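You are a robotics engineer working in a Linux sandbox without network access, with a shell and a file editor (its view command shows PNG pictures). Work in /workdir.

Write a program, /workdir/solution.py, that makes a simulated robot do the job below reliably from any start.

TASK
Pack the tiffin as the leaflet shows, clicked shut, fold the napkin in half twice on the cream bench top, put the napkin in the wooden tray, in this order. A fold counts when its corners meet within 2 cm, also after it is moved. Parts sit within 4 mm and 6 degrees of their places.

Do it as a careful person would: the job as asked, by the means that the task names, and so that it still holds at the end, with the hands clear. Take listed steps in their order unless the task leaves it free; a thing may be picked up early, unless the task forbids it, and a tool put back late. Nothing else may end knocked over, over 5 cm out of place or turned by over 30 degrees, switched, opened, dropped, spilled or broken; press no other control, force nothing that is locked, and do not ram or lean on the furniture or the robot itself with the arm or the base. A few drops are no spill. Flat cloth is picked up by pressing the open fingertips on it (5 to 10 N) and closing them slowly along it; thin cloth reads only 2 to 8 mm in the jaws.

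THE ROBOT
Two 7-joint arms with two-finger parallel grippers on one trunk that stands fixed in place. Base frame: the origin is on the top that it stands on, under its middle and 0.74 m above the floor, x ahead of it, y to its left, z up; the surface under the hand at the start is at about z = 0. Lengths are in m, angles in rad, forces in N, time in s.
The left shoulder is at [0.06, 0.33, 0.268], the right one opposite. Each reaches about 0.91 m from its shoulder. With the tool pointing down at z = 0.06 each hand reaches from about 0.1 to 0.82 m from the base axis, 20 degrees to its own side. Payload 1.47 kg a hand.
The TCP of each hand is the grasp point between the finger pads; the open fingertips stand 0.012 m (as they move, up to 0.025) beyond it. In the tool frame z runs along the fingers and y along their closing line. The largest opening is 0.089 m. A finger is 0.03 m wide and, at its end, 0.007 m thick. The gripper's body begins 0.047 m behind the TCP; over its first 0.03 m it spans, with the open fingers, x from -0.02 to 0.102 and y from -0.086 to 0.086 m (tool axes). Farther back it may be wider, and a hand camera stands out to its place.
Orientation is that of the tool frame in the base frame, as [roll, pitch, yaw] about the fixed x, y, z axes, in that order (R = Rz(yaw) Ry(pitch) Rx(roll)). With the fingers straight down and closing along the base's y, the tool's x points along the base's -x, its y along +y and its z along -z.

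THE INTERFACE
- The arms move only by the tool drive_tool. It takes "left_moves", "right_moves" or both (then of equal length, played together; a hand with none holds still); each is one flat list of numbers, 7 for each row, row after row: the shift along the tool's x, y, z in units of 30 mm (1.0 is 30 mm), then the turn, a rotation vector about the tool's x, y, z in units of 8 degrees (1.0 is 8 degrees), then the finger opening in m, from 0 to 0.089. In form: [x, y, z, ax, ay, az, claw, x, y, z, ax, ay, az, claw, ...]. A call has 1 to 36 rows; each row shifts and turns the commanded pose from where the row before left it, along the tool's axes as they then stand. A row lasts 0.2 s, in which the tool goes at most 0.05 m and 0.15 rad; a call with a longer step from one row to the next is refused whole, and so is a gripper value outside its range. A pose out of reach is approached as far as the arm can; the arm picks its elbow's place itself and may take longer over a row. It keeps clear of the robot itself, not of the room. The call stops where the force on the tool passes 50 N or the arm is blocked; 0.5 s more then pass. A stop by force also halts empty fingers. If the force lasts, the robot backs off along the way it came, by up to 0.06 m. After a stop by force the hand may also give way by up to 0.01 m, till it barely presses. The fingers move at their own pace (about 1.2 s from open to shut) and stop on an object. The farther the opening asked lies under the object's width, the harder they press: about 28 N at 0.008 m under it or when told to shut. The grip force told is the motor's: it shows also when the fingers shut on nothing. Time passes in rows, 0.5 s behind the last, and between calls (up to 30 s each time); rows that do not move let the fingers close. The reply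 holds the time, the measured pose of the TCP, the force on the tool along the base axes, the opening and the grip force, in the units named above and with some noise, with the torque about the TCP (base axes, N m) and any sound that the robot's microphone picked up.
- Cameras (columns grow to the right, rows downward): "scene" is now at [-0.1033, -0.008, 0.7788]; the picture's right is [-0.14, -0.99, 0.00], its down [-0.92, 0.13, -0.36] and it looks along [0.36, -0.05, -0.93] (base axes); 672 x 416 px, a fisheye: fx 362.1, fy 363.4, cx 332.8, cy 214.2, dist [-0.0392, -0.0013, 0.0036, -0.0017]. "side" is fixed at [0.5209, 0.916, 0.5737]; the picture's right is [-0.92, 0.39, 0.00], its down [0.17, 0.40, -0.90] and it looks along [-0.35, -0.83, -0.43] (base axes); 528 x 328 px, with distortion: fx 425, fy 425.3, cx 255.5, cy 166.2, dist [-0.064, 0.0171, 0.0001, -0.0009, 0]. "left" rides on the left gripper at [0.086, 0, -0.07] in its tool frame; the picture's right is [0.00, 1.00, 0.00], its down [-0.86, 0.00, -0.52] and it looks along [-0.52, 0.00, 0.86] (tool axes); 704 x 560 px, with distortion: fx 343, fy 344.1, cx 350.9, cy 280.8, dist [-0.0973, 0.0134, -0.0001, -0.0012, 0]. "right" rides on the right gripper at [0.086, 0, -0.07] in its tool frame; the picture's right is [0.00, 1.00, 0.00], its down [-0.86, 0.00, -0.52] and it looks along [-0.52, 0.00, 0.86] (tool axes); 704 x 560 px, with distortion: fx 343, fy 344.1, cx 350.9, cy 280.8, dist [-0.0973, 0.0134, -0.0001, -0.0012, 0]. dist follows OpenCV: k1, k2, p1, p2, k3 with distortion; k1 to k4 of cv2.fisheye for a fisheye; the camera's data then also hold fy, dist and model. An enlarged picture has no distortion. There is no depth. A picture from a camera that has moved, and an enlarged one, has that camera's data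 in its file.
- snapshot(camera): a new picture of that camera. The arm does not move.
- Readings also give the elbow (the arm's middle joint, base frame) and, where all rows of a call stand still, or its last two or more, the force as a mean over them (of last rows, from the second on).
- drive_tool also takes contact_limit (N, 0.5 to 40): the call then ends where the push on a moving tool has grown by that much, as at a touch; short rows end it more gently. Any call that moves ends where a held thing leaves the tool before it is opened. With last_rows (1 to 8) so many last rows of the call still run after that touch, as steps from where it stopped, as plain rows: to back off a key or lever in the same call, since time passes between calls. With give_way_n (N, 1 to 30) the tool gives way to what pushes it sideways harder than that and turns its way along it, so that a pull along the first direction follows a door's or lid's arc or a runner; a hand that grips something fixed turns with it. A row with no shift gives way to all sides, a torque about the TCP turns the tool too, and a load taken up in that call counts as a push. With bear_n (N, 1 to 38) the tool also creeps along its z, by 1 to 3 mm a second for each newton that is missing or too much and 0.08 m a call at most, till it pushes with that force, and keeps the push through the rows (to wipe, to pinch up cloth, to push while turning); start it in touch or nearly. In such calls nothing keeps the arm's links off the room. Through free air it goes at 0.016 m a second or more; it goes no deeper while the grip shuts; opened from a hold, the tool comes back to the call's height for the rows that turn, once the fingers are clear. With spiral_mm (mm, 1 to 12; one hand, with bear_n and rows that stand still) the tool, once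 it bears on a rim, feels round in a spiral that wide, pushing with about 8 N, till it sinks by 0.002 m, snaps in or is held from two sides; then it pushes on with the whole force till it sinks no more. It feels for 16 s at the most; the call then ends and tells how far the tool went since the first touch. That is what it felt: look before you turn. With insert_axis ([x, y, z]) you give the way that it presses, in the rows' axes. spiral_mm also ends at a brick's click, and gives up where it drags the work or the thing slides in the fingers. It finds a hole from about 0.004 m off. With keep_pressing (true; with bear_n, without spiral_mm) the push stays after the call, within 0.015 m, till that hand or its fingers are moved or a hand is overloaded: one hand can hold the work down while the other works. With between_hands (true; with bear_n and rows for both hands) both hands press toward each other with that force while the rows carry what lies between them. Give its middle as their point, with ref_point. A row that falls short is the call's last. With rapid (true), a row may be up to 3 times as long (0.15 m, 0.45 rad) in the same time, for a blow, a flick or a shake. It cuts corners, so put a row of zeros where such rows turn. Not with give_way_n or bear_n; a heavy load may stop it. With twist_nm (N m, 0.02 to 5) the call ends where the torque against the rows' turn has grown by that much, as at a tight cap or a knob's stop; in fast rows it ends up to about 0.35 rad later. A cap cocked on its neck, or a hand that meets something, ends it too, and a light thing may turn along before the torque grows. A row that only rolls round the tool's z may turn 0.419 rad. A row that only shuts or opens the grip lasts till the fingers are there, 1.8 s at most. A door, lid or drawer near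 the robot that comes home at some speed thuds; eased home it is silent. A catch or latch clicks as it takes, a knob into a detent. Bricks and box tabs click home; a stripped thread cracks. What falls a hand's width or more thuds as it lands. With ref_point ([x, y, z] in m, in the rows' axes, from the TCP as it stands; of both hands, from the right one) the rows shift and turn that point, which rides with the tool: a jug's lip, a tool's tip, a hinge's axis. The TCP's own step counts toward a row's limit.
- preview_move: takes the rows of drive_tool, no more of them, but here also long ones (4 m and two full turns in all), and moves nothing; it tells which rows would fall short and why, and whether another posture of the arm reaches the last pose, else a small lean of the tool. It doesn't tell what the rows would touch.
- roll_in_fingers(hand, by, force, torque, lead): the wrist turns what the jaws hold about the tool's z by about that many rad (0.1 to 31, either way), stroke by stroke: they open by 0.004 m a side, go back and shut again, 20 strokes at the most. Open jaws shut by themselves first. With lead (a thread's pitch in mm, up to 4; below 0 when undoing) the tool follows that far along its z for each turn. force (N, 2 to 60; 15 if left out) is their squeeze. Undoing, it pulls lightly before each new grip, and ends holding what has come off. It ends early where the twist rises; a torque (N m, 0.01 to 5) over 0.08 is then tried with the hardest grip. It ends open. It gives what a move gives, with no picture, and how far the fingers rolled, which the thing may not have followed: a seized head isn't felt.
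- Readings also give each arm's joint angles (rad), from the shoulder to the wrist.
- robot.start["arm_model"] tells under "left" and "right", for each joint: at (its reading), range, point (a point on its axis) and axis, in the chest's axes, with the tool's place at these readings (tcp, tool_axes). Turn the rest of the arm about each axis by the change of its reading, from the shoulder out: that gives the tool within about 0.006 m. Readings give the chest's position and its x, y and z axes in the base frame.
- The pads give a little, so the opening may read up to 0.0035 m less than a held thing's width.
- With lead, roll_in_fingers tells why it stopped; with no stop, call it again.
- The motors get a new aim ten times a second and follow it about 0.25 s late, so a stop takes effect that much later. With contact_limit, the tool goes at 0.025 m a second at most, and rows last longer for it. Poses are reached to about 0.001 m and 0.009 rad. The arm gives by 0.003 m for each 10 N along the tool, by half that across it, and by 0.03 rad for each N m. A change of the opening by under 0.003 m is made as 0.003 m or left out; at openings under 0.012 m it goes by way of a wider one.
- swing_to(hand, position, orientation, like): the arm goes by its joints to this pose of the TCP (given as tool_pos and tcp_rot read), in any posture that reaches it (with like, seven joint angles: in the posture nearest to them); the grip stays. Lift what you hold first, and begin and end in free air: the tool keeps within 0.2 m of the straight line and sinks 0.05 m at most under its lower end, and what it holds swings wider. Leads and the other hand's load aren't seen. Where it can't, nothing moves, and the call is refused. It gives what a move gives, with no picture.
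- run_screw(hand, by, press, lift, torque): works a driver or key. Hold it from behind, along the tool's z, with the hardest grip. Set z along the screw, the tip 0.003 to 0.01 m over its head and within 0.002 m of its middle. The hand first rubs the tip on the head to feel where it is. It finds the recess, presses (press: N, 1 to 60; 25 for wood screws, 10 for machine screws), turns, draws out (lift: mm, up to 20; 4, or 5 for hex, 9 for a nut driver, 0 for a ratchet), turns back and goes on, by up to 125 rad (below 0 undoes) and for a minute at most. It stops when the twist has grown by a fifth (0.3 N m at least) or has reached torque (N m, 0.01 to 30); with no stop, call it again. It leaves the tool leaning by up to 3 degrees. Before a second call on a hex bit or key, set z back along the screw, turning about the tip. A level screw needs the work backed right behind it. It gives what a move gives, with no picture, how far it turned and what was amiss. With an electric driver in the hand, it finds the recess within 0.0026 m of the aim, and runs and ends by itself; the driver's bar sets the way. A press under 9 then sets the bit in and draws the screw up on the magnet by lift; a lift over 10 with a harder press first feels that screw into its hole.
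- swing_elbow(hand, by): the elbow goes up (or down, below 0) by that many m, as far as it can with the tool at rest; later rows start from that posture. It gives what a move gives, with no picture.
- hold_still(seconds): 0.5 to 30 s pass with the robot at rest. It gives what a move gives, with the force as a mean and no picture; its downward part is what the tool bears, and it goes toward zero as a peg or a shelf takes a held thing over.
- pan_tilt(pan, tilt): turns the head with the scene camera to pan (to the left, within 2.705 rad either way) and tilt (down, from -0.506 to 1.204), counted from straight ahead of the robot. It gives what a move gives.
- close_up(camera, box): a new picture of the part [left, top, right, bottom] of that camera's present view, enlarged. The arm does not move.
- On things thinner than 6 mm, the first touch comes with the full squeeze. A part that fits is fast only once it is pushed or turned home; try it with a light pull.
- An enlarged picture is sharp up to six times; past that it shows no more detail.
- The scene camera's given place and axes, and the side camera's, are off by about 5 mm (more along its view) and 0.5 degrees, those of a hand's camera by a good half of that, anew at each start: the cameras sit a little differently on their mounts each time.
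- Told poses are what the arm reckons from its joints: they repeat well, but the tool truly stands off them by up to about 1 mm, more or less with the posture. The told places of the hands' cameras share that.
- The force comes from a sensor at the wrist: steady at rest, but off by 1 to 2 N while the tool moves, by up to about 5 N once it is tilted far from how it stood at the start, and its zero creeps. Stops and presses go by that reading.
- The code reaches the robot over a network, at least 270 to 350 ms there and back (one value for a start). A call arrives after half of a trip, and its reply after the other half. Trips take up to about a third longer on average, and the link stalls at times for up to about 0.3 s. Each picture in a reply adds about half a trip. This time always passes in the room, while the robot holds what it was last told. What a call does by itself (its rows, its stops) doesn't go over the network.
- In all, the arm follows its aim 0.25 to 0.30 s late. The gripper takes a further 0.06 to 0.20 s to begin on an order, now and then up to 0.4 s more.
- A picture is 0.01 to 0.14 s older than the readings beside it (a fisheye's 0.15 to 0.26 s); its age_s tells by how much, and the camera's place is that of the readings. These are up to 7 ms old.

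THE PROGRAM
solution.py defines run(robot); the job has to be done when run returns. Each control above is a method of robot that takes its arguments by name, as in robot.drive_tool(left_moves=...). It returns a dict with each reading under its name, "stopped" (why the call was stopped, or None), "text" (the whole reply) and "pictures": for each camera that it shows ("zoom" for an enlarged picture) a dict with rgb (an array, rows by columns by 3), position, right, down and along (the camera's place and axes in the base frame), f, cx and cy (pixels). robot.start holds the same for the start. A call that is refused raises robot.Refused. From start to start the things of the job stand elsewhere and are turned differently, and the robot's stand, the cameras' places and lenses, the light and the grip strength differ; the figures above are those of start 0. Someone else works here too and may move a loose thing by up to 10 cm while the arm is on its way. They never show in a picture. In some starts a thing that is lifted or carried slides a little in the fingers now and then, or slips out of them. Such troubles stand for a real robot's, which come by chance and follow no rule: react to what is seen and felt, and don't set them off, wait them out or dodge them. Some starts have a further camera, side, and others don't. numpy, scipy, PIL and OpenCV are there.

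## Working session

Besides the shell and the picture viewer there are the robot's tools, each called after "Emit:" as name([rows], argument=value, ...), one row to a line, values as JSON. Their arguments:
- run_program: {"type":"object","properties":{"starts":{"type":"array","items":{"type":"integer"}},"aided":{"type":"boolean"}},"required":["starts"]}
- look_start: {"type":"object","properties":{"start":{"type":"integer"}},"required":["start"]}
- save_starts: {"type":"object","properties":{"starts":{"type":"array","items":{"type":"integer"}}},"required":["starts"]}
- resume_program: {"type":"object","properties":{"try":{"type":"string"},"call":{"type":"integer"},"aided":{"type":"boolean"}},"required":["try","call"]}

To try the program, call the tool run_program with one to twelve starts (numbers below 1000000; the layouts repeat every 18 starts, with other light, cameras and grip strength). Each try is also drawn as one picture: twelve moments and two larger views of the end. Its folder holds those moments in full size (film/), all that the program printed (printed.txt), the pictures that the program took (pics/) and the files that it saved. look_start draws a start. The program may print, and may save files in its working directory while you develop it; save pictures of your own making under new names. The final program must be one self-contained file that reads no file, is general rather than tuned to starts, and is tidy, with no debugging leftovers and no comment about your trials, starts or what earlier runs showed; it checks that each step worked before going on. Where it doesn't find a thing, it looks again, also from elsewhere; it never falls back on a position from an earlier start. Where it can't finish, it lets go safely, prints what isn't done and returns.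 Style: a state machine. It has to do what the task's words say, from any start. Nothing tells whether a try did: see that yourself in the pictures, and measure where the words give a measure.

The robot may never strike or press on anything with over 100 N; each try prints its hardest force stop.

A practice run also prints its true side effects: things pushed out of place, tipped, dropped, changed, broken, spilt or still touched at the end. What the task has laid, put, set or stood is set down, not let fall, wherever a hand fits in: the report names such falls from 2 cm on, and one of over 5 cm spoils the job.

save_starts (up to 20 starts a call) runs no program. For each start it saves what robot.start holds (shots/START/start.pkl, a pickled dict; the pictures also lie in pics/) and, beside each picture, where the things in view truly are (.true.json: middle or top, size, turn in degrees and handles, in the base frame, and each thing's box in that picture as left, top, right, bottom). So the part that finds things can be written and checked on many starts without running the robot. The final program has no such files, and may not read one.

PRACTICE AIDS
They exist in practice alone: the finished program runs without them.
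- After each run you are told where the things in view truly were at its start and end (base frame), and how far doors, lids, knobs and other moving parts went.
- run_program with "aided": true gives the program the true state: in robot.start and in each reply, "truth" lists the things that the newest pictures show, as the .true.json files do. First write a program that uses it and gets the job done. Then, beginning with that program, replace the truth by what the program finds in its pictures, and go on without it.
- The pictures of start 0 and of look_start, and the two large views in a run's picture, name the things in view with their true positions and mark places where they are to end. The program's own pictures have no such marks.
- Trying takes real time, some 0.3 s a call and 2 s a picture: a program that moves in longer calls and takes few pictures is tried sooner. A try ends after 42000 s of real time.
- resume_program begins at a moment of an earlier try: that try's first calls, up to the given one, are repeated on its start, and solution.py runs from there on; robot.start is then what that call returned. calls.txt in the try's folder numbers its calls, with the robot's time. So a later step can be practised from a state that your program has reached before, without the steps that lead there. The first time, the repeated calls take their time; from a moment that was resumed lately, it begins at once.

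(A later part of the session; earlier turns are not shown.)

```bash
cd /workdir && cat dev/e_n.py dev/v1.py dev/x_common.py dev/x_job.py; cat src/70_job.py
```

```text
# napkin-only experiment: the empty carrier is put beyond the board; VARIANTS[START] sets globals
def away(job):
    m,k=job.mover,job.scout; arm=m.left; start=k.carrier; b=m.room.board
    post,side=choices((0,1),np.array([90,-90])*DEG); g=by_tips(shift(POSTS[post]+0.112*Z)@pointing(side),0.0096)
    goal=upright((0.4,b[1,3]+0.26,0),yaw_of(start)); mid=upright((0.38,start[1,3],0.08),yaw_of(start))
    way=[raised(start@g,0.07),start@g,raised(start@g,0.08),mid@g,raised(goal@g,0.08),raised(goal@g,0.004)]
    gaps,post=m.plan(arm,way,0.04,['carrier'],m.right.body(m.resting[m.right],OPEN)); i=gaps.argmax(); way=[w[i] for w in way]
    m.rest(m.right); m.travel(arm,way[0],post[i]); m.grip(arm,0.04); m.go(arm,way[1]); m.grip(arm,0)
    with suppress(Setback): m.go(arm,*way[2:],step=0.025)
    m.grip(arm,0.04); m.lift(arm,0.1); k.record_carrier(goal)
    m.room.tubes['parts']=[tube(apply(b,(dx,0,0.05)),0.11) for dx in (-0.06,0.06)]+SPOON.tubes(b@shift(HOLDER))
def napkin_notes(job,s):
    f=job.folder; old=f.note; st={}
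    def layers(tag):
        c=s.corners(); i0,i1=st['top']; j0,j1=[(2*a-b)%4 for a,b in ((i0,i1),(i1,i0))]
        if tag=='strip':
            c=apply(inverse(f.hem),c); d=c[[j0,j1]]-c[[i0,i1]]; st['s']=-d[:,1].mean()
            return f'S short{mm(d[:,0])} along{mm(d[:,1])} z{mm(c[:,2].max())}'.replace(', ',',')
        order=[i1,j1,j0,i0] if f.sense>0 else [i0,j0,j1,i1]
        fr=f.quarter if tag!='hung' and tag!='laid' else st['fr']
        if tag in ('hung','laid'): fr=upright(place_of(f.mover.left.pose),heading(place_of(f.mover.right.pose-f.mover.left.pose))-np.pi/2*f.sense)
        c=apply(inverse(fr),c)[order]; d=c[1:]-c[0]
        return f'{tag} x{mm(-d[:,2] if tag=="hung" else -d[:,0])} y{mm(d[:,1]*f.sense)}'.replace(', ',',')+('' if tag=='hung' else f' ={mm(spread(c))}')
    def note(tag,*a):
        old(tag,*a)
        if tag=='sight' and 'top' not in st and job.stage==1: st['c']=s.corners()
        if tag=='w' and job.stage==1:
            st['top']=[(int(norm(st['c']-place_of(t.pose)).argmin()))%4 for t in f.tops]
        st['fr']=None
        if tag in ('strip','hung','quarter','mid') and 'top' in st: print(layers(tag),*([f'seen{mm(a[2] if tag=="quarter" else 0)}'[:0]]),end='| ')
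        if tag=='w' and job.stage>1: print('w',mm(np.array(a[0])*10),end=' ')
    f.note=note; plain=f.pinch
    def pinch(holds,width,roll=0.0,lag=0.0):
        if job.stage!=2 or len(holds)<2 or not PROBE: return plain(holds,width,roll,lag)
        m=f.mover; i0,i1=st['top']; j0,j1=[(2*a-b)%4 for a,b in ((i0,i1),(i1,i0))]; get=lambda: apply(inverse(f.hem),s.corners())[[i0,j0,i1,j1]]; c0=get()
        def tell():
            d=(get()-c0)[:,1]*[1,1,-1,-1]; print(f'{min(a.width for a in holds)*1000:.0f}:',mm(d[0]+d[2]),mm(d[0]-d[1]),mm(d[2]-d[3]),end='; ')
        m.drive({arm:[jaws(*hold,width,height) for height in (0.03,0.007)] for arm,hold in holds.items()},step=0.018)
        m.rows({arm:[(arm.aim,width)]*8 for arm in holds},bear_n=FORCE,keep_pressing=True)
        widths=np.linspace(width,0.012,int(width/STEP))[1:]; k=max(len(widths)//3,1)
        for part in (widths[:k],widths[k:],[0,0,0]):
            with suppress(Slipped): m.rows({arm:[(arm.aim,w) for w in part] for arm in holds},bear_n=FORCE,keep_pressing=True)
            tell()
        f.follow({arm:[jaws(*hold,0,0.008)]*3 for arm,hold in holds.items()}); tell(); f.note('w',[arm.width for arm in holds])
    f.pinch=pinch; return st
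PROBE,FORCE,STEP,WANT,TRAY=True,8,0.004,1,False
def attempt(step,*a):
    try: return step(*a)
    except Setback as e: print(f'[{step.__name__}: {str(e)[:60]}]',end=' ')
def run(robot):
    try:
        job=Job(robot); s=hook(job,robot); f=job.folder; name,values=VARIANTS[START]; print(name,end=': ')
        for key,value in values.items(): setattr(f,key,value) if key.islower() else globals().update({key:value})
        for n in range(3):
            if attempt(job.survey,n): break
        attempt(job.uncover,0); job.calibrate(0); away(job); st=napkin_notes(job,s); job.stage=0
        g=f.inspect()
        if attempt(f.draw_clear,g): g=f.inspect(); print('cleared',len(g.pairs()),end=' ')
        for n in range(3):
            pair=f.flat_pair(g)
            if pair: break
            try: f.spread(g)
            except Setback as e: print('[spread',str(e)[:40],']',end=' '); job.recover(e)
            g=f.inspect()
        print('spreads',n,end=' '); job.stage=1; job.note('STATE','first_fold'); f.first_fold(pair); job.stage=2
        attempt(f.check_strip); print('sense',f.sense,end=' '); f.sense=WANT*(-1 if st['s']>0 else 1); f.offsets=[-f.sense*d for d in values.get('toward',(0,0))]
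        job.note('STATE','second_fold'); f.second_fold(); attempt(f.check_quarter,0); job.note('STATE','stow')
        if TRAY: job.scout.find_tray(job.mover.right); f.face_tray(); attempt(f.check_quarter,0); job.note('STATE','stow'); f.stow(CREASE_DEPTH); attempt(job.check_tray,0)
    except Exception: print(traceback.format_exc()[-200:].replace('^','').replace('~',''))
SV=dict(d48={},d60=dict(SPREAD_DEPTH=.06),d37=dict(SPREAD_DEPTH=.0375))
PV=dict(P0={},n40=dict(STRIP_NIP=.04),f14=dict(FORCE=14),f4=dict(FORCE=4),n85=dict(STRIP_NIP=.085),fast=dict(STEP=.012))
def V(*names): return ' '.join(names), {k:v for n in names for k,v in {**SV,**PV}[n].items()}
VARIANTS={2:V('d48','P0'),6:V('d48','n40'),5:V('d60','f14'),3:V('d60','f4'),7:V('d48','n85'),1:V('d60','fast'),
          4:V('d60','n40'),8:V('d60','P0'),17:V('d48','f4'),15:V('d48','f14'),0:V('d60','fast'),11:V('d48','n85')}

import os
np.set_printoptions(precision=3, suppress=True, linewidth=200)
class Spy:
    def __init__(self, m, robot):
        self.t = {t['name']: t for t in robot.start.get('truth', [])}; self.m = m; call = m.call; self.n = 0
        def spy(control, **kw):
            try: r = call(control, **kw)
            except Setback as why: print('REFUSED', str(why)[:250], *([mm(kw['position']), np.round(kw['like'], 2), 'from', mm(place_of(m.arms[kw['hand'] == 'right'].pose)), np.round(m.arms[kw['hand'] == 'right'].joints, 2)] if 'like' in kw else []), file=open('log.txt', 'a')); raise
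            self.n += 1
            for t in r.get('truth', []): self.t[t['name']] = t
            if 'time_s' in r: self.time = r['time_s']
            self.text = r['text']
            return r
        m.call = spy
    def corners(self, cam='scene'):
        self.m.call('snapshot', camera=cam); return np.array(self.t['napkin']['own_corners'])
def spread(c): return norm(c[:, None] - c).max()
def mm(x): return np.round(np.array(x) * 1000).astype(int).tolist()
START = int(os.getcwd().split('start')[-1]) if 'start' in os.getcwd() else 0
def room_from_truth(room, t, packed=True):
    k = t['tiffin carrier']; C = upright([*k['centre'][:2], 0], k['yaw']*DEG) @ shift([-0.011, 0.022, 0])
    f = lambda x, y: tuple(apply(C, [x, y, 0])[:2])
    T = lambda x, y, r, z: tube((*f(x, y), z), r)
    room.tubes['carrier'] = [T(0, 0, 0.058, 0.008), T(0, -0.0785, 0.023, 0.012), T(0.0744, 0, 0.013, 0.037), T(0.0507, 0, 0.007, 0.155), T(-0.0507, 0, 0.007, 0.155)]
    room.tubes['tiffin'] = [T(0, 0, 0.06, 0.185), T(0, -0.0785, 0.023, 0.045), T(0.0744, 0, 0.015, 0.125)]
    k = t['napkin tray']; room.tray = upright([*k['top'][:2], 0], k['yaw']*DEG)
    k = t.get('yellow chopping board', {'centre': [0.35, 0.475] if t.get('tiffin spoon', {'centre': [1]})['centre'][0] > 0.18 else [0.3, 0.525], 'yaw': -90}); room.board = upright([*k['centre'][:2], 0], (k['yaw']+90)*DEG)
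    k = t['leaflet']; room.leaflet = upright([*k['centre'][:2], 0], (k['yaw']+90)*DEG) @ shift([-0.0965, 0, 0])
    room.right = min(-0.44, room.tray[1, 3] - 0.18); room.front = t['cream bench top']['top'][0] + 0.38
    return C
def why(m, arm, goals, width, ignore=(), partner=NOBODY):
    goals = in_pieces([goals], 0.1, 0.6)[0]; out = []
    for swing in (0, 1, -1):
        joints = arm.seeds(goals[0][None], swing)
        for n, g in enumerate(goals):
            joints, ok = arm.solve(g[None], joints)
            if not ok[0]: out.append(f'ik@{n}/{len(goals)} {np.round(joints[0], 1)}'); break
            column, upper, fore, _, hand = arm.balls(joints[0], width); links = np.vstack([upper, fore])
            terms = dict(hand=m.room.gap(hand, ignore), links=m.room.gap(links) - 0.01, self=ball_gap(hand, np.vstack([column, upper, MAST])) - 0.012, mast=ball_gap(links, MAST) - 0.015, fore=ball_gap(fore, column) + 0.01, partner=ball_gap(np.vstack([links, hand]), partner) - 0.016)
            k = min(terms, key=terms.get)
            if terms[k] < 0: out.append(f'{k}{mm(terms[k])}@{n}/{len(goals)}'); break
        else: return 'ok'
    return ','.join(out)
def setup(robot):
    m = Mover(robot); s = Spy(m, robot); e = Eyes(m); f = Folder(m, e)
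    room_from_truth(m.room, s.t)
    def note(*a):
        c = s.corners() if a[0] in ('back', 'over', 'done', 'done2', 'hung', 'done3') else None
        if c is not None:
            c = apply(inverse(f.sheet), c)
            if a[0] in ('hung', 'done3'): c = c - c.mean(0)
        print(*a, *([] if c is None else [str(mm(c)).replace(' ', '')]), *([mm(spread(c))] if a[0] in ('done2', 'done3') else []), end='\n' if a[0] in ('done', 'done2', 'done3') else '; ')
        return c
    f.note = note
    return m, s, e, f

import pickle, traceback
def hook(job, robot):
    m, e, k, p, f = job.mover, job.eyes, job.scout, job.packer, job.folder
    s = Spy(m, robot); log = open('log.txt', 'a')
    def true_carrier():
        t = s.t['tiffin carrier']; return upright([*t['centre'][:2], t['foot_top_z'][0]], t['yaw'] * DEG) @ shift([-0.011, 0.022, 0])
    def note(tag, *a):
        a = list(a)
        try:
            if tag in ('find', 'confirm', 'seat'):
                part, frame = a[:2]; t = s.t[{'cover': 'steel cover', 'handle': 'carrying handle', 'spoon': 'tiffin spoon', 'carrier': 'carrying handle'}.get(part.name, part.name)]
                if frame is not None:
                    own = {'handle': 0.0185 * Z, 'carrier': 0.0185 * Z, 'spoon': (0.005, 0, 0.053)}.get(part.name) if part.name in ('handle', 'spoon', 'carrier') else part.height / 2 * Z
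                    frame = mm(apply(frame, own) - t['centre'])
                a[:2] = part.name, frame
                if tag == 'seat': a += ['true', mm(apply(inverse(true_carrier()), t['centre']) - part.seat), t['tilt']]
            if tag == 'check': d = inverse(true_carrier()) @ a[0]; a[0] = (mm(place_of(d)[:2]), round(float(yaw_of(d) / DEG), 1))
            if tag in ('strip', 'quarter'):
                c = apply(inverse(f.hem if tag == 'strip' else f.quarter), np.array(s.t['napkin']['own_corners']))
                a += ['true', str(mm(c)).replace(' ', ''), *([mm(spread(c))] if tag == 'quarter' else [])]
        except KeyError: a = [x.name if hasattr(x, 'name') else mm(place_of(x)) if getattr(x, 'shape', 0) == (4, 4) else x for x in a]
        if tag == 'STATE':
            a += ['call', BASE[0] + s.n]
            pickle.dump(dict(state=a[0], room=m.room.__dict__, mounts=e.mounts, whites=e.whites, carrier=k.carrier, places=k.places, seated=k.seated, tried=p.tried, clicked=p.clicked, waiting=[q.name for q in job.waiting], spreads=job.spreads, to_do=job.to_do, aims=[(q.aim, q.opening) for q in m.arms],
                             folder={n: ([(c.pose, c.hems, c.score) for c in v] if n == 'tops' and v else v) for n, v in f.__dict__.items() if n in ('middle', 'hem', 'tops', 'sense', 'quarter')}), open(f'st_{BASE[0] + s.n}.pkl', 'wb'))
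        print(f'{getattr(s, "time", 0):.0f}', tag, *a, file=log, flush=True)
    k.note = p.note = m.note = f.note = job.note = note
    return s
BASE = [0]
def revive(job, path):
    m, e, k, p, f = job.mover, job.eyes, job.scout, job.packer, job.folder
    d = pickle.load(open(path, 'rb')); m.room.__dict__.update(d['room']); e.mounts, e.whites = d['mounts'], d['whites']; k.carrier, k.places, k.seated = d['carrier'], d['places'], d['seated']
    p.tried, p.clicked = d.get('tried', {}), d.get('clicked', set()); job.waiting = [NAMED[n] for n in d.get('waiting', [n.name for n in PARTS if n.name not in k.seated])]; job.spreads = d.get('spreads', 0)
    job.to_do = d.get('to_do', job.to_do); f.__dict__.update(d.get('folder', {}))
    if f.tops: f.tops = [Corner(*c) for c in f.tops]
    for arm, (aim, opening) in zip(m.arms, d.get('aims', [])): arm.aim, arm.opening = aim, opening
    return d.get('state')
def mend_start(robot):
    st = dict(pickle.load(open(f'/workdir/shots/{START % 18}/start.pkl', 'rb'))); st.update({k: v for k, v in robot.start.items() if k not in ('pictures', 'truth')})
    st['truth'] = robot.start.get('truth', []); robot.start = st
RESUME = {}
def run(robot):
    try:
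        if START in RESUME:
            assert robot.start['time_s'] > 1, 'resume driver on a fresh start'
            r, call, *more = RESUME[START]; mend_start(robot); job = Job(robot); BASE[0] = call; hook(job, robot)
            state = revive(job, f'/workdir/runs/{r:03d}_start{START}/' + (more[0] if more else f'st_{call}.pkl')); job.eyes.look('left'); job.eyes.look('right')
            job.run(getattr(job, more[1] if more[1:] else state))
        else: job = Job(robot); hook(job, robot); job.run(job.survey)
    except Exception: print(traceback.format_exc()[-700:])


# ------------------------------------------------------- the state machine

class Job:
    """Each state is a method that is told how often it has failed, checks its work and gives the next state."""

    def __init__(self, robot):
        self.mover = Mover(robot)
        self.eyes = Eyes(self.mover)
        self.scout = Scout(self.mover, self.eyes)
        self.packer = Packer(self.mover, self.eyes, self.scout)
        self.folder = Folder(self.mover, self.eyes)
        self.waiting, self.spreads = list(PARTS), 0
        self.to_do = ['packing the tiffin', 'folding the napkin', 'putting the napkin in the tray']
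        self.after_setback = {self.check_first_fold: self.first_fold, self.check_second_fold: self.first_fold,
                              self.second_fold: self.check_first_fold, self.stow: self.check_second_fold,
                              self.check_tray: self.first_fold}

    def survey(self, failures):
        self.scout.survey(failures)
        self.scout.find_carrier_again(self.mover.left)
        return self.uncover

    def uncover(self, failures):
        """Frees the carrier if the napkin lies on it."""
        for _ in range(3):
            cloth = KDTree(self.folder.inspect().cloth()[:, :2])
            if len(self.scout.covered(cloth)) < 3:
                return self.calibrate
            self.packer.draw_out(cloth)
            self.scout.find_carrier_again(self.mover.left)
        raise Setback('the napkin stays on the carrier')

    def calibrate(self, failures):
        if failures:
            self.scout.find_carrier_again(self.mover.left)
        for arm, first in zip(self.mover.arms, (-120, -150)):
            self.scout.calibrate(arm, first + 35 * failures + np.array([0, 120, 240]))
        return self.find_parts

    def find_parts(self, failures):
        if SPOON.name not in self.scout.places:
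            self.scout.find_spoon()
        self.scout.search(PARTS[-2::-1], turned=0.6 * failures)
        return self.pack

    def pack(self, failures):
        self.packer.pack(self.waiting[0])
        self.note('PACKED', self.waiting[0].name)
        self.waiting.pop(0)
        if self.waiting:
            return self.park if self.waiting == [SPOON] else self.pack
        self.to_do.pop(0)
        return self.first_fold

    def park(self, failures):
        """Moves the tiffin to the emptied board, which frees the bench top for the napkin."""
        if failures:
            self.scout.find_carrier_again(self.mover.left)
        self.packer.park()
        return self.pack

    def first_fold(self, failures):
        gingham = self.folder.inspect()
        pair = self.folder.flat_pair(gingham)
        if pair and failures < 2 and self.folder.first_fold(pair):
            return self.check_first_fold
        self.spreads += 1
        if self.spreads > 14:
            raise Setback('the napkin does not come to lie flat')
        self.folder.spread(gingham)
        return self.first_fold

    def check_first_fold(self, failures):
        self.folder.check_strip()
        return self.second_fold

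    def second_fold(self, failures):
        if failures > 1:
            return self.first_fold
        self.folder.second_fold()
        return self.check_second_fold

    def check_second_fold(self, failures):
        self.folder.check_quarter(0)
        return self.stow

    def stow(self, failures):
        self.scout.find_tray(self.mover.right)
        self.folder.face_tray()
        self.folder.check_quarter(0)
        self.folder.stow(CREASE_DEPTH + 0.002 * failures)
        return self.check_tray

    def check_tray(self, failures):
        x, y, _ = local(self.mover.room.tray, self.folder.check_quarter(TRAY_FLOOR))
        self.note('in tray', mm(np.quantile(np.maximum(abs(x), abs(y)), 0.995)))
        if np.quantile(np.maximum(abs(x), abs(y)), 0.995) > TRAY_HALF - TRAY_WALL:
            raise Setback('the napkin does not lie inside the tray')
        self.to_do.clear()
        return None

    def recover(self, setback):
        """Sets down what the hands hold, opens them and draws them back."""
        with suppress(Setback):
            self.folder.let_down()
        for arm in self.mover.arms:
            with suppress(Setback):
                if len(arm.load) and not isinstance(setback, Slipped):
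                    self.packer.put_back(arm)
            with suppress(Setback):
                if len(arm.load) or arm.pose[2, 3] < 0.2:
                    self.packer.let_go(arm)
                    self.packer.clear_off(arm)

    def run(self, state):
        failures, setbacks = {}, 0
        while state:
            self.note('STATE', state.__name__)
            try:
                following = state(failures.get(state, 0))
                state, failures = following, {**failures, state: 0}
            except Setback as setback:
                print(f'{state.__name__}: {setback}')
                self.note('SETBACK', state.__name__, setback)
                self.recover(setback)
                failures[state], setbacks = failures.get(state, 0) + 1, setbacks + 1
                if failures[state] > 6 or setbacks > 40:
                    break
                state = self.after_setback.get(state, state)
        for arm in self.mover.arms:
            with suppress(Setback):
                self.mover.rest(arm)
        print('Not done: ' + ', '.join(self.to_do) if self.to_do else 'Done.')


def run(robot):
    job = Job(robot)
    job.run(job.survey)
```

```bash
cd /workdir && cat src/45_gingham.py src/30_move.py
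```

```text
# ------------------------------------------------------- seeing the napkin

SIDE = 0.30
PERIOD, STRIPE = 0.0311, 0.0105
FIRST_STRIPE = {'red': 0.0, 'white': 0.0202}
HEMS = list(product(FIRST_STRIPE, repeat=2))
MIDWAY = (0.115, 0.001), (0.001, 0.115)    # squares halfway along the edges that run off a hem's two corners


def disc(size):
    return cv2.getStructuringElement(cv2.MORPH_ELLIPSE, (size, size))


def stripes_in(image, white):
    """1 on narrow bands that are redder than what lies around them, else 0, whatever the shade."""
    red, green, blue = np.moveaxis(np.log(cv2.GaussianBlur(image, (0, 0), 0.7) / white + 0.08), -1, 0)
    redness = np.maximum(red - green - np.maximum(green - blue, 0), -0.05).astype(np.float32)
    ground = cv2.morphologyEx(cv2.GaussianBlur(redness, (0, 0), 1.5), cv2.MORPH_OPEN, disc(19))
    return np.clip((redness - cv2.blur(np.minimum(ground, 0.06), (9, 9)) - 0.045) / 0.06, 0, 1)


def on_stripe(distance, hem):
    return abs((distance - FIRST_STRIPE[hem] + PERIOD / 2) % PERIOD - PERIOD / 2) < STRIPE / 2


def corner_pattern(x, y, hems, size=0.062, margin=0.034, outside=0.25):
    """The napkin's corner, lying in the quarter of positive x and y: stripes 1, white and bench below 0."""
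    near = (x < size) & (y < size) & (x > -margin) & (y > -margin)
    cloth = np.where(on_stripe(x, hems[0]) | on_stripe(y, hems[1]), 1.0, -1.0)
    return near * np.where((x > 0) & (y > 0), cloth, -outside)


@dataclass
class Corner:
    """A corner of the napkin: its hems run along the pose's x and y; hems tells the colour of each."""
    pose: np.ndarray
    hems: tuple
    score: float

    def opposite(self):
        """The corner across the napkin from this one."""
        hems = tuple('red' if hem == 'white' else 'white' for hem in self.hems)
        return Corner(self.pose @ upright((SIDE, SIDE), np.pi), hems, 0)

    def precedes(self, other):
        """Whether the other one can be the next corner along this one's y."""
        x, y, _ = local(self.pose, place_of(other.pose))
        askew = wrap(yaw_of(other.pose) - yaw_of(self.pose) + np.pi / 2)
        return (self.hems[0] == other.hems[1] and self.hems[1] != other.hems[0]
                and y > 0.1 and np.hypot(x, y) < SIDE + 0.015 and abs(askew) < 1.6)


class Gingham:
    """The napkin's stripes as seen from above."""

    def __init__(self, view, centre, reach, height=0.002):
        self.grid = level_grid(centre - reach, centre + reach, height, 0.0015)
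        image, seen = view.flattened(self.grid)
        self.values, self.seen = (stripes_in(image, view.white) * seen).astype(np.float32), seen.astype(np.float32)

    def at(self, points, image=None):
        image = self.values if image is None else image
        return sample(image, (points[..., :2] - self.grid[0, 0, :2]) / 0.0015)

    def mask(self):
        stripes = cv2.morphologyEx((self.values > 0.5).astype(np.uint8), cv2.MORPH_OPEN, np.ones((2, 2)))
        filled = cv2.morphologyEx(stripes, cv2.MORPH_CLOSE, disc(21))
        _, labels, stats, _ = cv2.connectedComponentsWithStats(filled)
        return labels == 1 + stats[1:, cv2.CC_STAT_AREA].argmax() if len(stats) > 1 else filled > 0

    def cloth(self):
        """The points that the napkin covers."""
        return self.grid[self.mask()]

    def rim(self, depth):
        """Points all round the napkin, so far inside its outline."""
        inner = cv2.distanceTransform(self.mask().astype(np.uint8), cv2.DIST_L2, 5) * 0.0015 > depth
        pixels = np.vstack(cv2.findContours(inner.astype(np.uint8), cv2.RETR_EXTERNAL, cv2.CHAIN_APPROX_NONE)[0])
        return self.grid[pixels[::6, 0, 1], pixels[::6, 0, 0]] * [1, 1, 0]

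    def box(self, frame):
        """The smallest rectangle around the napkin, turned about like this frame: its pose and its size."""
        cloth = self.cloth()
        if len(cloth) < 3000:
            raise Setback('the napkin is not to be seen')
        frames = frame @ turn(Z, np.arange(-30, 30.1, 0.5) * DEG)
        ends = np.quantile(apply(inverse(frames), cloth[::3])[..., :2], (0.002, 0.998), axis=1)
        best = (ends[1] - ends[0]).prod(1).argmin()
        middle = apply(frames[best], vector(*ends[:, best].mean(0)))
        return upright((*middle[:2], cloth[0, 2]), yaw_of(frames[best])), ends[1, best] - ends[0, best]

    def slide(self, frame, own, weights, reach, swing):
        """The pose near this one at which the weighted points gather the most, and that sum."""
        shifts = level_grid((-reach, -reach), (reach * 1.01, reach * 1.01), 0, reach / 3).reshape(-1, 1, 3)
        frames = frame @ turn(Z, np.linspace(-swing, swing, 7))
        scores = self.at(apply(frames, own)[:, None] + shifts) @ weights
        turned, shifted = np.unravel_index(scores.argmax(), scores.shape)
        return shift(shifts[shifted, 0]) @ frames[turned], scores.max()

    def settle(self, frame, hems):
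        """The corner that fits best near this pose. Its score is 1 for a flat corner on a bare top."""
        own = level_grid((-0.034, -0.034), (0.062, 0.062), 0, 0.0013).reshape(-1, 3)
        weights, seen = corner_pattern(own[:, 0], own[:, 1], hems), self.at(apply(frame, own), self.seen) > 0.5
        parts = [seen & part for part in (weights == 1, weights == -1, (own[:, :2] < -0.003).any(1))]
        weights = sum(factor * part / max(part.sum(), 600) for factor, part in zip((1, -1, -2), parts))
        frame, score = self.slide(frame, own, weights, 0.003, 4 * DEG)
        return Corner(frame, hems, score)

    def face(self, frame, hems, origin=(0.001, 0.001), reach=0.014):
        """The top layer's corner near this pose, by a square of its stripes alone; scored by the least flat patch."""
        own = level_grid(origin, np.add(origin, 0.055), 0, 0.0013).reshape(-1, 3)
        signs = corner_pattern(own[:, 0], own[:, 1], hems, size=1)
        own = own - own.mean(0)
        frame = frame @ shift(np.add(origin, 0.0275))
        for reach, swing in ((reach, 12 * DEG), (0.004, 3 * DEG), (0.0015, 1 * DEG)):
            frame = self.slide(frame, own, signs - signs.mean(), reach, swing)[0]
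        values, patches = self.at(apply(frame, own)), (own[:, :2] > 0) @ [1, 2]
        score = min(values[(patches == i) & (signs > 0)].mean() - values[(patches == i) & (signs < 0)].mean()
                    for i in range(4))
        return Corner(frame @ shift(-np.add(origin, 0.0275)), hems, score)

    def overhang(self, corner):
        """How far the lower layers stand out beyond the two hems of this corner."""
        x, y, _ = local(corner.pose, self.cloth())
        return np.array([-np.sort(np.r_[one[abs(other - 0.025) < 0.04], [0.05] * 8])[7] for one, other in ((x, y), (y, x))])

    def pairs(self):
        """The corners that can be the two ends of a hem."""
        return [(first, second) for first, second in product(self.corners, repeat=2) if first.precedes(second)]

    @cached_property
    def corners(self):
        """The corners that lie flat and free, the clearest first."""
        found = [self.settle(frame, hems) for hems in HEMS
                 for _, frame in find_pattern(self.values, self.grid, partial(corner_pattern, hems=hems), 0.088,
                                              np.arange(0, 360, 6) * DEG, count=5)]
        kept = []
        for corner in sorted(found, key=lambda corner: -corner.score):
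            if corner.score > 0.65 and all(apart(corner.pose, other.pose) > 0.05 for other in kept):
                kept.append(corner)
        return kept

# ------------------------------------------------------------------ moving

OPEN = 0.089
CAMERA = np.array([0.086, 0.0, -0.07])
CAMERA_PITCH = 31 * DEG
GIVE = np.array([0.00015, 0.00015, 0.0003])    # of the arm, for each newton
SPRAWL = 0.00012    # how far each newton of a downward push drives the tool away from the shoulder
POSTURES = (0, 0), (1, 0), (-1, 0), (0, 1), (0, -1)
REST = {name: shift((0.42, y, 0.56)) @ pointing(0, 30 * DEG) for name, y in (('left', 0.44), ('right', -0.335))}

# Bodies are filled with balls: rows of x, y, z and radius.
NOBODY = np.array([[0, 0, 9.0, 0]])
MAST = np.array([[0, 0, 0.03, 0.055], [0, 0, 0.08, 0.04], [0.055, 0, 0.085, 0.03]]
                + [[-0.22 * (z - 0.08), 0, z, 0.025] for z in np.arange(0.12, 0.7, 0.04)])
PALM = np.array([[0, y, -0.071, 0.024] for y in (-0.03, 0, 0.03)]
                + [[0, y, -0.1, 0.03] for y in (-0.023, 0.023)]
                + [[0, y, -0.132, 0.036] for y in (-0.015, 0.015)]
                + [[0.088, 0, -0.073, 0.021], [0.058, 0, -0.1, 0.013], [-0.045, 0, -0.1, 0.018],
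                   [-0.045, 0, -0.125, 0.018], [0, 0, -0.17, 0.043], [0, 0, -0.21, 0.046], [0, 0, -0.255, 0.05]])
KNUCKLES = np.array([[0, y, -0.06, 0.016] for y in (-0.072, 0.072)])


def hand_balls(width):
    tip, half = finger_length(width), width / 2
    finger = [[x, half + 0.0035, tip - 0.0035, 0.0035] for x in (-0.006, 0.006)]
    finger += [[x, half + 0.005, tip - back, 0.005] for x in (-0.01, 0, 0.01) for back in (0.014, 0.024)]
    finger += [[x, half + 0.007, tip - 0.038, 0.008] for x in (-0.008, 0.008)]
    finger += [[0, half + 0.012, tip - 0.058, 0.015], [0, 0.8 * half + 0.03, tip - 0.07, 0.014],
               [0, 0.6 * half + 0.046, tip - 0.082, 0.014]]
    return np.vstack([finger, np.array(finger) * [1, -1, 1, 1], PALM])


def balls_at(centres, radii):
    return np.concatenate([centres, np.broadcast_to(radii, centres.shape[:-1])[..., None]], -1)


def moved_balls(frame, balls):
    return balls_at(apply(frame, balls[:, :3]), balls[:, 3])


def joined(*bodies):
    return np.concatenate(bodies, -2)


def ball_gap(first, second):
    a, b = first[..., :3], second[..., :3]
    squares = norm(a)[..., None] ** 2 + norm(b)[..., None, :] ** 2 - 2 * a @ b.swapaxes(-1, -2)
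    return (np.sqrt(abs(squares)) - first[..., 3:] - second[..., None, :, 3]).min((-1, -2))


def in_pieces(ways, step, angle):
    """Ways, which are lists of poses, cut alike into short, straight pieces."""
    ways = [np.broadcast_arrays(*way) for way in ways]
    fine = [[way[0]] for way in ways]
    for goals in list(zip(*ways))[1:]:
        starts = [way[-1] for way in fine]
        count = max(max(apart(a, b).max() / step, norm(spin_of(inverse(a) @ b)).max() / angle)
                    for a, b in zip(starts, goals))
        for way, start, goal in zip(fine, starts, goals):
            way += [blend(start, goal, share) for share in np.linspace(0, 1, int(count) + 2)[1:]]
    return fine


def choices(*values):
    """Every combination of the values, as one flat array for each of them."""
    return [some.ravel() for some in np.meshgrid(*values, indexing='ij')]


def best_of(gaps, merits, complaint):
    """The number of the choice with the most merit among those that have clearance."""
    if not (gaps > 0).any():
        raise Setback(complaint)
    return np.where(gaps > 0, merits, -np.inf).argmax()


def outside(aside, above):
    """The distance from a body's side and top taken together, below 0 inside it."""
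    return np.hypot(np.maximum(aside, 0), np.maximum(above, 0)) + np.minimum(np.maximum(aside, above), 0)


def local(frame, points):
    return np.moveaxis(apply(inverse(frame), points), -1, 0)


def as_moves(rows):
    """Each arm's rows of (pose, opening) in the robot's own form."""
    moves = {}
    for arm, some in rows.items():
        goals = np.array([arm.aim] + [goal for goal, _ in some])
        steps = inverse(goals[:-1]) @ goals[1:]
        moves[arm.name + '_moves'] = np.c_[place_of(steps) / 0.03, spin_of(steps) / (8 * DEG),
                                           [opening for _, opening in some]]
    return moves


def tube(top, outer, inner=-1, height=9):
    """An upright tube by the middle of its top, its radii and its height."""
    return *top, outer, inner, top[2] - height


class Room:
    """What the arms must keep clear of: the bench, upright tubes, the tray, the leaflet and the walls."""

    def __init__(self):
        self.tubes = {'stands': [tube((0, 0, 0.012), 0.056), tube((0.06, 0.33, 0.012), 0.065),
                                 tube((0.06, -0.33, 0.012), 0.065)]}
        self.leaflet = self.tray = self.board = None
        self.front, self.right = 0.62, -0.44

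    def gaps(self, points, ignore=()):
        gaps = [self.front - points[..., 0], points[..., 1] - self.right]
        for x, y, top, outer, inner, foot in sum((self.tubes[name] for name in self.tubes if name not in ignore), []):
            away, z = np.hypot(points[..., 0] - x, points[..., 1] - y), points[..., 2]
            gaps.append(outside(np.maximum(away - outer, inner - away), np.maximum(z - top, foot - z)))
        if self.tray is not None and 'tray' not in ignore:
            x, y, z = local(self.tray, points)
            beyond = outside(abs(x) - TRAY_HALF, abs(y) - TRAY_HALF)
            gaps.append(outside(np.maximum(beyond, -beyond - TRAY_WALL), z - TRAY_TOP))
        if self.leaflet is not None:
            x, y, z = local(self.leaflet, points)
            before = z * np.sin(LEAFLET_LEAN) - x * np.cos(LEAFLET_LEAN)
            gaps.append(np.max([before, abs(y) - LEAFLET_HALF, z - LEAFLET_TOP], axis=0))
        return np.min(gaps, axis=0)

    def gap(self, balls, ignore=()):
        over_bench = np.where(balls[..., 3] < 0.012, 1.0, balls[..., 2] - BOARD_TOP)
        return (np.minimum(self.gaps(balls[..., :3], ignore), over_bench) - balls[..., 3]).min(-1)

    def off_board(self, balls):
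        """Whether all these balls keep out of the board."""
        x, y, z = local(self.board, balls[..., :3])
        beside = outside(abs(x) - BOARD_HALF[0], abs(y) - BOARD_HALF[1]) > balls[..., 3] + 0.002
        return (beside | (z > BOARD_TOP + balls[..., 3] - 0.001)).all(-1)

    def on_ground(self, point):
        """The point set down on the board or on the bench."""
        on_board = self.board is not None and (abs(local(self.board, point)[:2]) < BOARD_HALF).all()
        return vector(point[0], point[1], BOARD_TOP * on_board)

    def free_top(self, points, ignore=()):
        """How far points on the bench lie from everything that stands on it."""
        gaps = [self.gaps(points * [1, 1, 0], ignore)]
        for name, frame, half in (('tray', self.tray, (TRAY_HALF, TRAY_HALF)), ('board', self.board, BOARD_HALF)):
            if frame is not None and name not in ignore:
                x, y, _ = local(frame, points)
                gaps.append(outside(abs(x) - half[0], abs(y) - half[1]))
        return np.min(gaps, axis=0)


class Arm:
    """One arm: its kinematics, its newest readings and the pose that it was last told."""

    def __init__(self, name, start):
        model, chest = start['arm_model'][name], np.array(start['chest position'])
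        self.name = name
        self.at, self.limits = np.array(model['at']), np.array(model['range']) + [0.1, -0.1]
        self.pivots, self.axes = np.array(model['point']) + chest, unit(np.array(model['axis']))
        self.tool = pose(model['tcp'] + chest, Rotation.from_matrix(np.array(model['tool_axes']).T).as_matrix())
< truncated lines 303-344 >
..., 0], [0, 0.3, 0, 2.0, 2.8 * twist, -1.1, 0])
        else:
            seeds = np.where(near, [0, -0.5, 0.9 * swing, 2.6, 0, 1.1, 0], [0, 0, 0.6 * swing, 2.0, 0, 1.1, 0])
        seeds[:, 0] = self.sense * heading(wrists) - seeds[:, 2]
        seeds[:, 6] = np.clip(self.sense * yaw_of(inverse(self.chain(seeds)[0]) @ goals), -2.8, 2.8)
        return seeds

    def balls(self, joints, width):
        """Balls for the column, the upper arm, the forearm, the open knuckles, and the hand with its load."""
        tool, pivots, axes = self.chain(joints)
        (shoulder, bend, elbow, wrist), axes = np.moveaxis(pivots, -2, 0)[1:5], np.moveaxis(axes, -2, 0)
        forward, inward = axes[4] * np.sign((axes[4] * (wrist - elbow)).sum(-1, keepdims=True)), self.sense * axes[1]
        column = [shoulder * [1, 1, 0] + z * Z for z in (0.03, 0.08, 0.13, 0.18, 0.23)]
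        column += [shoulder + side * inward for side in (-0.04, 0, 0.05, 0.095)]
        upper = [shoulder + share * (bend - shoulder) + side * inward
                 for share, side in ((0.2, 0.095), (0.4, 0.07), (0.5, 0), (0.7, 0), (0.9, 0))]
        upper += [elbow + side * axes[3] for side in (-0.035, 0.035)]
        fore = [wrist - back * forward for back in (0.14, 0.2, 0.26)]
        fore += [wrist - back * forward + side * axes[5] for back in (0, 0.07) for side in (-0.035, 0.035)]
        return (balls_at(np.stack(column, -2), 0.051), balls_at(np.stack(upper, -2), [0.052] * 5 + [0.06] * 2),
                balls_at(np.stack(fore, -2), 0.05), moved_balls(tool, KNUCKLES),
                moved_balls(tool, np.vstack([hand_balls(width), self.load])))

    def body(self, joints=None, width=None):
        return joined(*(self.balls(self.joints, self.width) if joints is None else self.balls(joints, width)))


class Mover:
    """Plans and makes the moves of both arms."""

    def __init__(self, robot):
        self.robot = robot
        self.arms = self.left, self.right = Arm('left', robot.start), Arm('right', robot.start)
        self.room = Room()
        self.resting = {arm: self.plan(arm, [REST[arm.name]], OPEN, partner=NOBODY)[1][0] for arm in self.arms}
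        self.room.right = min(self.room.right, self.right.body()[:, 1].min() - 0.08)
        self.heard = ''

    def call(self, control, **arguments):
        try:
            reply = getattr(self.robot, control)(**arguments)
        except self.robot.Refused as refusal:
            raise Setback(f'{control} was refused: {refusal}') from None
        for arm in self.arms:
            if arm.name + '_tool_pos' in reply:
                arm.read(reply)
        self.heard += ' '.join(line for line in reply['text'].splitlines() if line.startswith('heard'))
        return reply

    def other(self, arm):
        return self.right if arm is self.left else self.left

    def gap(self, arm, joints, width, ignore, partner):
        """The least clearance of the arm in these postures; its hand may come closer than its links."""
        column, upper, fore, knuckles, hand = arm.balls(joints, width)
        links, wide = joined(upper, fore), joined(knuckles, hand)
        return np.min([self.room.gap(hand, ignore), self.room.gap(links) - 0.01,
                       ball_gap(wide, joined(column, upper)) - 0.02, ball_gap(wide, MAST) - 0.012,
                       ball_gap(links, MAST) - 0.015, ball_gap(fore, column) + 0.01,
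                       ball_gap(joined(column, links, wide), partner) - 0.02], axis=0)

    def trace(self, arm, way, width, ignore=(), partner=None, posture=None):
        """Follows a way whose poses are rows of choices. Gives each choice's clearance and joint angles."""
        way = np.array([goals if goals.ndim == 3 else goals[None] for goals in way])
        partner = self.other(arm).body() if partner is None else partner
        partner = np.broadcast_to(partner, way.shape[:2] + partner.shape[-2:])
        best, traces = np.full(way.shape[1], -1.0), np.zeros(way.shape[:2] + (7,))
        cramped = (norm(apply(way, -0.2 * Z)[..., :2] - arm.shoulder[:2]) < 0.25).any(0)
        for swing, twist in POSTURES[:5 if posture is None else 1]:
            gaps, joints = np.where((best < 0.015) & (cramped | (not twist)), 1.0, -1.0), np.zeros_like(traces)
            joints[-1] = arm.seeds(way[0], swing, twist) if posture is None else posture
            for i, goals in enumerate(way):
                live = gaps > np.maximum(best, 0)
                if not live.any():
                    break
                joints[i, live], reached = arm.solve(goals[live], joints[i - 1, live])
                found = np.where(reached, self.gap(arm, joints[i, live], width, ignore, partner[i, live]), -1)
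                gaps[live] = np.minimum(gaps[live], found)
            better = gaps > np.where(best > 0, best + 0.003 + 0.005 * abs(twist), 0)
            best[better], traces[:, better] = gaps[better], joints[:, better]
        return best, traces

    def plan(self, arm, way, width, ignore=(), partner=None, posture=None):
        """For each choice of way: its clearance, below 0 where there is none, and the posture to begin in."""
        gaps, traces = self.trace(arm, in_pieces([way], 0.08, 0.5)[0], width, ignore, partner, posture)
        return gaps, traces[0]

    def plan_both(self, ways, width, ignore=()):
        """The same for both arms moving side by side."""
        left_way, right_way = map(np.array, in_pieces(ways, 0.1, 0.6))
        gaps, left = self.trace(self.left, left_way, width, ignore, NOBODY)
        live, right = gaps > 0, np.zeros_like(left)
        both, right[:, live] = self.trace(self.right, right_way[:, live], width, ignore,
                                          self.left.body(left[:, live], width))
        gaps[live] = np.minimum(gaps[live], both)
        return gaps, np.stack([left[0], right[0]], 1)

    def choose(self, ways, width, merits, ignore=(), clearance=0.0):
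        """The arm that can go all these ways while the other rests, its best choice and the posture to begin in."""
        plans = [[self.plan(arm, way, width, ignore, other.body(self.resting[other], OPEN)) for way in ways]
                 for arm, other in zip(self.arms, self.arms[::-1])]
        gaps = np.array([np.min([gaps for gaps, _ in some], axis=0) for some in plans]) - clearance
        if not (gaps > 0).any():
            return None
        strain = np.array([sum(abs(postures[:, 4]) for _, postures in some) for some in plans])
        merits = merits + np.minimum(gaps, 0.015) - 0.003 * strain + [[0.05], [0]]
        which, best = divmod(np.where(gaps > 0, merits, -np.inf).argmax(), gaps.shape[1])
        return self.arms[which], best, plans[which][0][1][best]

    def rows(self, rows, **options):
        """Plays rows of (pose, opening) for one arm or both. Tells whether a touch ended them."""
        moves = as_moves(rows)
        stopped = None
        for first in range(0, len(next(iter(moves.values()))), 36):
            part = {key: some[first:first + 36].ravel().tolist() for key, some in moves.items()}
            stopped = self.call('drive_tool', **part, **options)['stopped']
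            for arm, some in rows.items():
                arm.aim, arm.opening = some[:first + 36][-1]
            if stopped:
                break
        missed = any(apart(arm.pose, arm.aim) > 0.014 + 0.0005 * norm(arm.force) for arm in rows)
        for arm in rows:
            if stopped or 'bear_n' in options or apart(arm.pose, arm.aim) > 0.003 + 0.001 * norm(arm.force):
                arm.aim = shift(-0.0003 * arm.force) @ arm.pose
        return self.judge(stopped, missed and 'bear_n' not in options, options)

    @staticmethod
    def judge(stopped, missed, options=()):
        if stopped and 'left the tool' in stopped:
            raise Slipped('it slipped out of the fingers')
        if stopped and ('spiral_mm' in options or 'contact_limit' in options and 'force' in stopped):
            return True
        if stopped or missed:
            raise FellShort(f'a move fell short ({stopped or "out of reach"})')
        return False

    def drive(self, ways, step=0.035, **options):
        """Moves one arm or both in straight lines through their goals, side by side."""
        fine = in_pieces([[arm.aim, *way] for arm, way in ways.items()], step, 0.12)
        return self.rows({arm: [(goal, arm.opening) for goal in way[1:]] for arm, way in zip(ways, fine)}, **options)

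    def go(self, arm, *goals, **options):
        return self.drive({arm: goals}, **options)

    def lift(self, arm, height, **options):
        return self.go(arm, raised(arm.aim, height), **options)

    def feel(self, arm, goal, force=4, step=0.002):
        """Creeps to the goal. Tells whether the hand touched something on the way."""
        return self.go(arm, goal, step=step, contact_limit=force)

    def push(self, arm):
        """Pushes straight down, ever harder till something clicks, and eases off. Tells whether it clicked."""
        self.heard, start = '', arm.pose
        inward = unit((arm.shoulder - place_of(start)) * [1, 1, 0])
        for wanted in (6, 13, 20, 27, 33, 38, 42, 44, 44):
            more = wanted - arm.force[2]
            step = (arm.force * GIVE + place_of(start) - place_of(arm.pose)) * [1, 1, 0] + more * (SPRAWL * inward - GIVE * Z)
            self.rows({arm: [(shift(step) @ arm.aim, arm.opening)] * 2})
            self.note('push', wanted, np.round(arm.force, 1), np.round(1000 * (place_of(arm.pose) - place_of(start)), 1), self.heard)
            if self.heard or arm.pose[2, 3] < start[2, 3] - 0.012:
                break
        with suppress(Slipped):
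            self.rows({arm: [(blend(arm.aim, start, share), arm.opening) for share in (0.3, 0.6, 1, 1)]})
        return bool(self.heard)

    def line_up(self, arm, goal):
        """Takes out what the tool still stands aside of the goal."""
        for _ in range(3):
            aside = (place_of(goal) - place_of(arm.pose))[:2]
            if norm(aside) > 0.0006:
                self.rows({arm: [(shift(0.8 * aside) @ arm.aim, arm.opening)] * 3})

    def grip(self, arm, opening):
        if opening != arm.opening:
            self.rows({arm: [(arm.aim, opening)] * 2})

    def swing(self, arm, goal, joints, splits=2):
        """Moves by the joints, in halves if the whole is refused. Tells whether the robot agreed to it."""
        angles = Rotation.from_matrix(goal[:3, :3]).as_euler('xyz')
        try:
            reply = self.call('swing_to', hand=arm.name, position=goal[:3, 3].tolist(),
                              orientation=angles.tolist(), like=joints.tolist())
        except Setback:
            half = (arm.joints + joints) / 2
            return splits > 0 and all(self.swing(arm, *stop, splits - 1)
                                      for stop in ((arm.chain(half)[0], half), (goal, joints)))
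        missed = apart(arm.pose, goal) > 0.01
        arm.aim = arm.pose if missed or reply['stopped'] else goal
        self.judge(reply['stopped'], missed)
        return True

    def swing_stops(self, arm, first, last, margin, ignore):
        """The postures that split a swing into pieces that keep near their lines; None if it isn't clear."""
        count = int(abs(last - first).max() / 0.07) + 3
        way = np.linspace(first, last, count)
        gaps, ramp = self.gap(arm, way, arm.opening, ignore, self.other(arm).body()), 0.002 * np.arange(count) - 0.004
        ends = np.minimum(gaps[[0, -1]], 0)
        if (gaps < np.minimum(np.minimum(ends[0] + ramp, ends[1] + ramp[::-1]), margin))[1:-1].any():
            return None
        tools = place_of(arm.chain(way)[0])
        bulge = norm(np.cross(tools - tools[0], unit(tools[-1] - tools[0]))).max()
        sag = min(tools[0, 2], tools[-1, 2]) - tools[:, 2].min()
        return list(np.linspace(first, last, int(max(bulge / 0.12, sag / 0.03)) + 2)[1:])

    def routes(self, arm, goal, joints, ignore, ceiling):
        """Clear ways to the goal, the plainest first: how far to rise, the postures to swing to, how far to sink."""
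        heights, partner = np.array([0, 0.05, 0.1, 0.16, 0.24]), self.other(arm).body()
        ends = []
        for frame, posture in ((arm.pose, arm.joints), (goal, joints)):
            postures, reached = arm.solve(raised(frame, heights), np.tile(posture, (5, 1)))
            clear = reached & (self.gap(arm, postures, arm.opening, ignore, partner) > -0.005)
            clear = (clear & (frame[2, 3] + heights < ceiling)) | (heights == 0)
            ends.append(list(zip(heights, postures[np.logical_and.accumulate(clear)])))
        pairs = sorted(product(*ends), key=lambda pair: pair[0][0] + pair[1][0])
        detours = np.random.default_rng(0).normal(size=(40, 7)) * np.linspace(0.15, 0.7, 40)[:, None]
        for margin, asides in ((0.02, [None]), (0.01, [None]), (0.01, detours), (0.002, [None])):
            for aside, ((rise, first), (drop, last)) in product(asides, pairs[::1 if len(asides) == 1 else 4]):
                vias = [] if aside is None else [np.clip((first + last) / 2 + aside, *arm.limits.T)]
                legs = [self.swing_stops(arm, a, b, margin, ignore) for a, b in zip([first] + vias, vias + [last])]
                if None not in legs:
                    yield rise, sum(legs, []), drop

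    def travel(self, arm, goal, joints=None, ignore=()):
        """Swings to the goal through free air, by another way where one is refused."""
        if joints is None:
            (gap,), (joints,) = self.plan(arm, [goal], arm.opening, ignore)
            if gap <= 0:
                raise Setback('a pose is out of reach')
        ceiling = max(arm.pose[2, 3], goal[2, 3]) + 0.25
        for tried in range(6):
            route = next(islice(self.routes(arm, goal, joints, ignore, ceiling), tried * tried, None), None)
            if route is None:
                break
            rise, postures, drop = route
            goals = [arm.chain(posture)[0] for posture in postures[:-1]] + [raised(goal, drop)]
            with suppress(FellShort):
                if rise:
                    self.lift(arm, rise)
                if all(self.swing(arm, *stop) for stop in zip(goals, postures)):
                    return self.go(arm, goal) if drop else None
        if self.plan(arm, [arm.aim, goal], arm.opening, ignore, posture=arm.joints)[0][0] <= 0:
            raise Setback('there is no clear way for the arm')
        return self.go(arm, goal)

    def rest(self, arm):
        if apart(arm.pose, REST[arm.name]) > 0.01:
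            self.travel(arm, REST[arm.name], self.resting[arm])


def viewing(point, yaw, distance, lean):
    """The tool pose whose camera stands on the yaw side of the point and looks at it, leaning so far."""
    eye = upright(point, yaw) @ shift(vector(distance * np.sin(lean), 0, distance * np.cos(lean)))
    return eye @ pointing(0, CAMERA_PITCH - lean - 13 * DEG) @ shift(-CAMERA)
```

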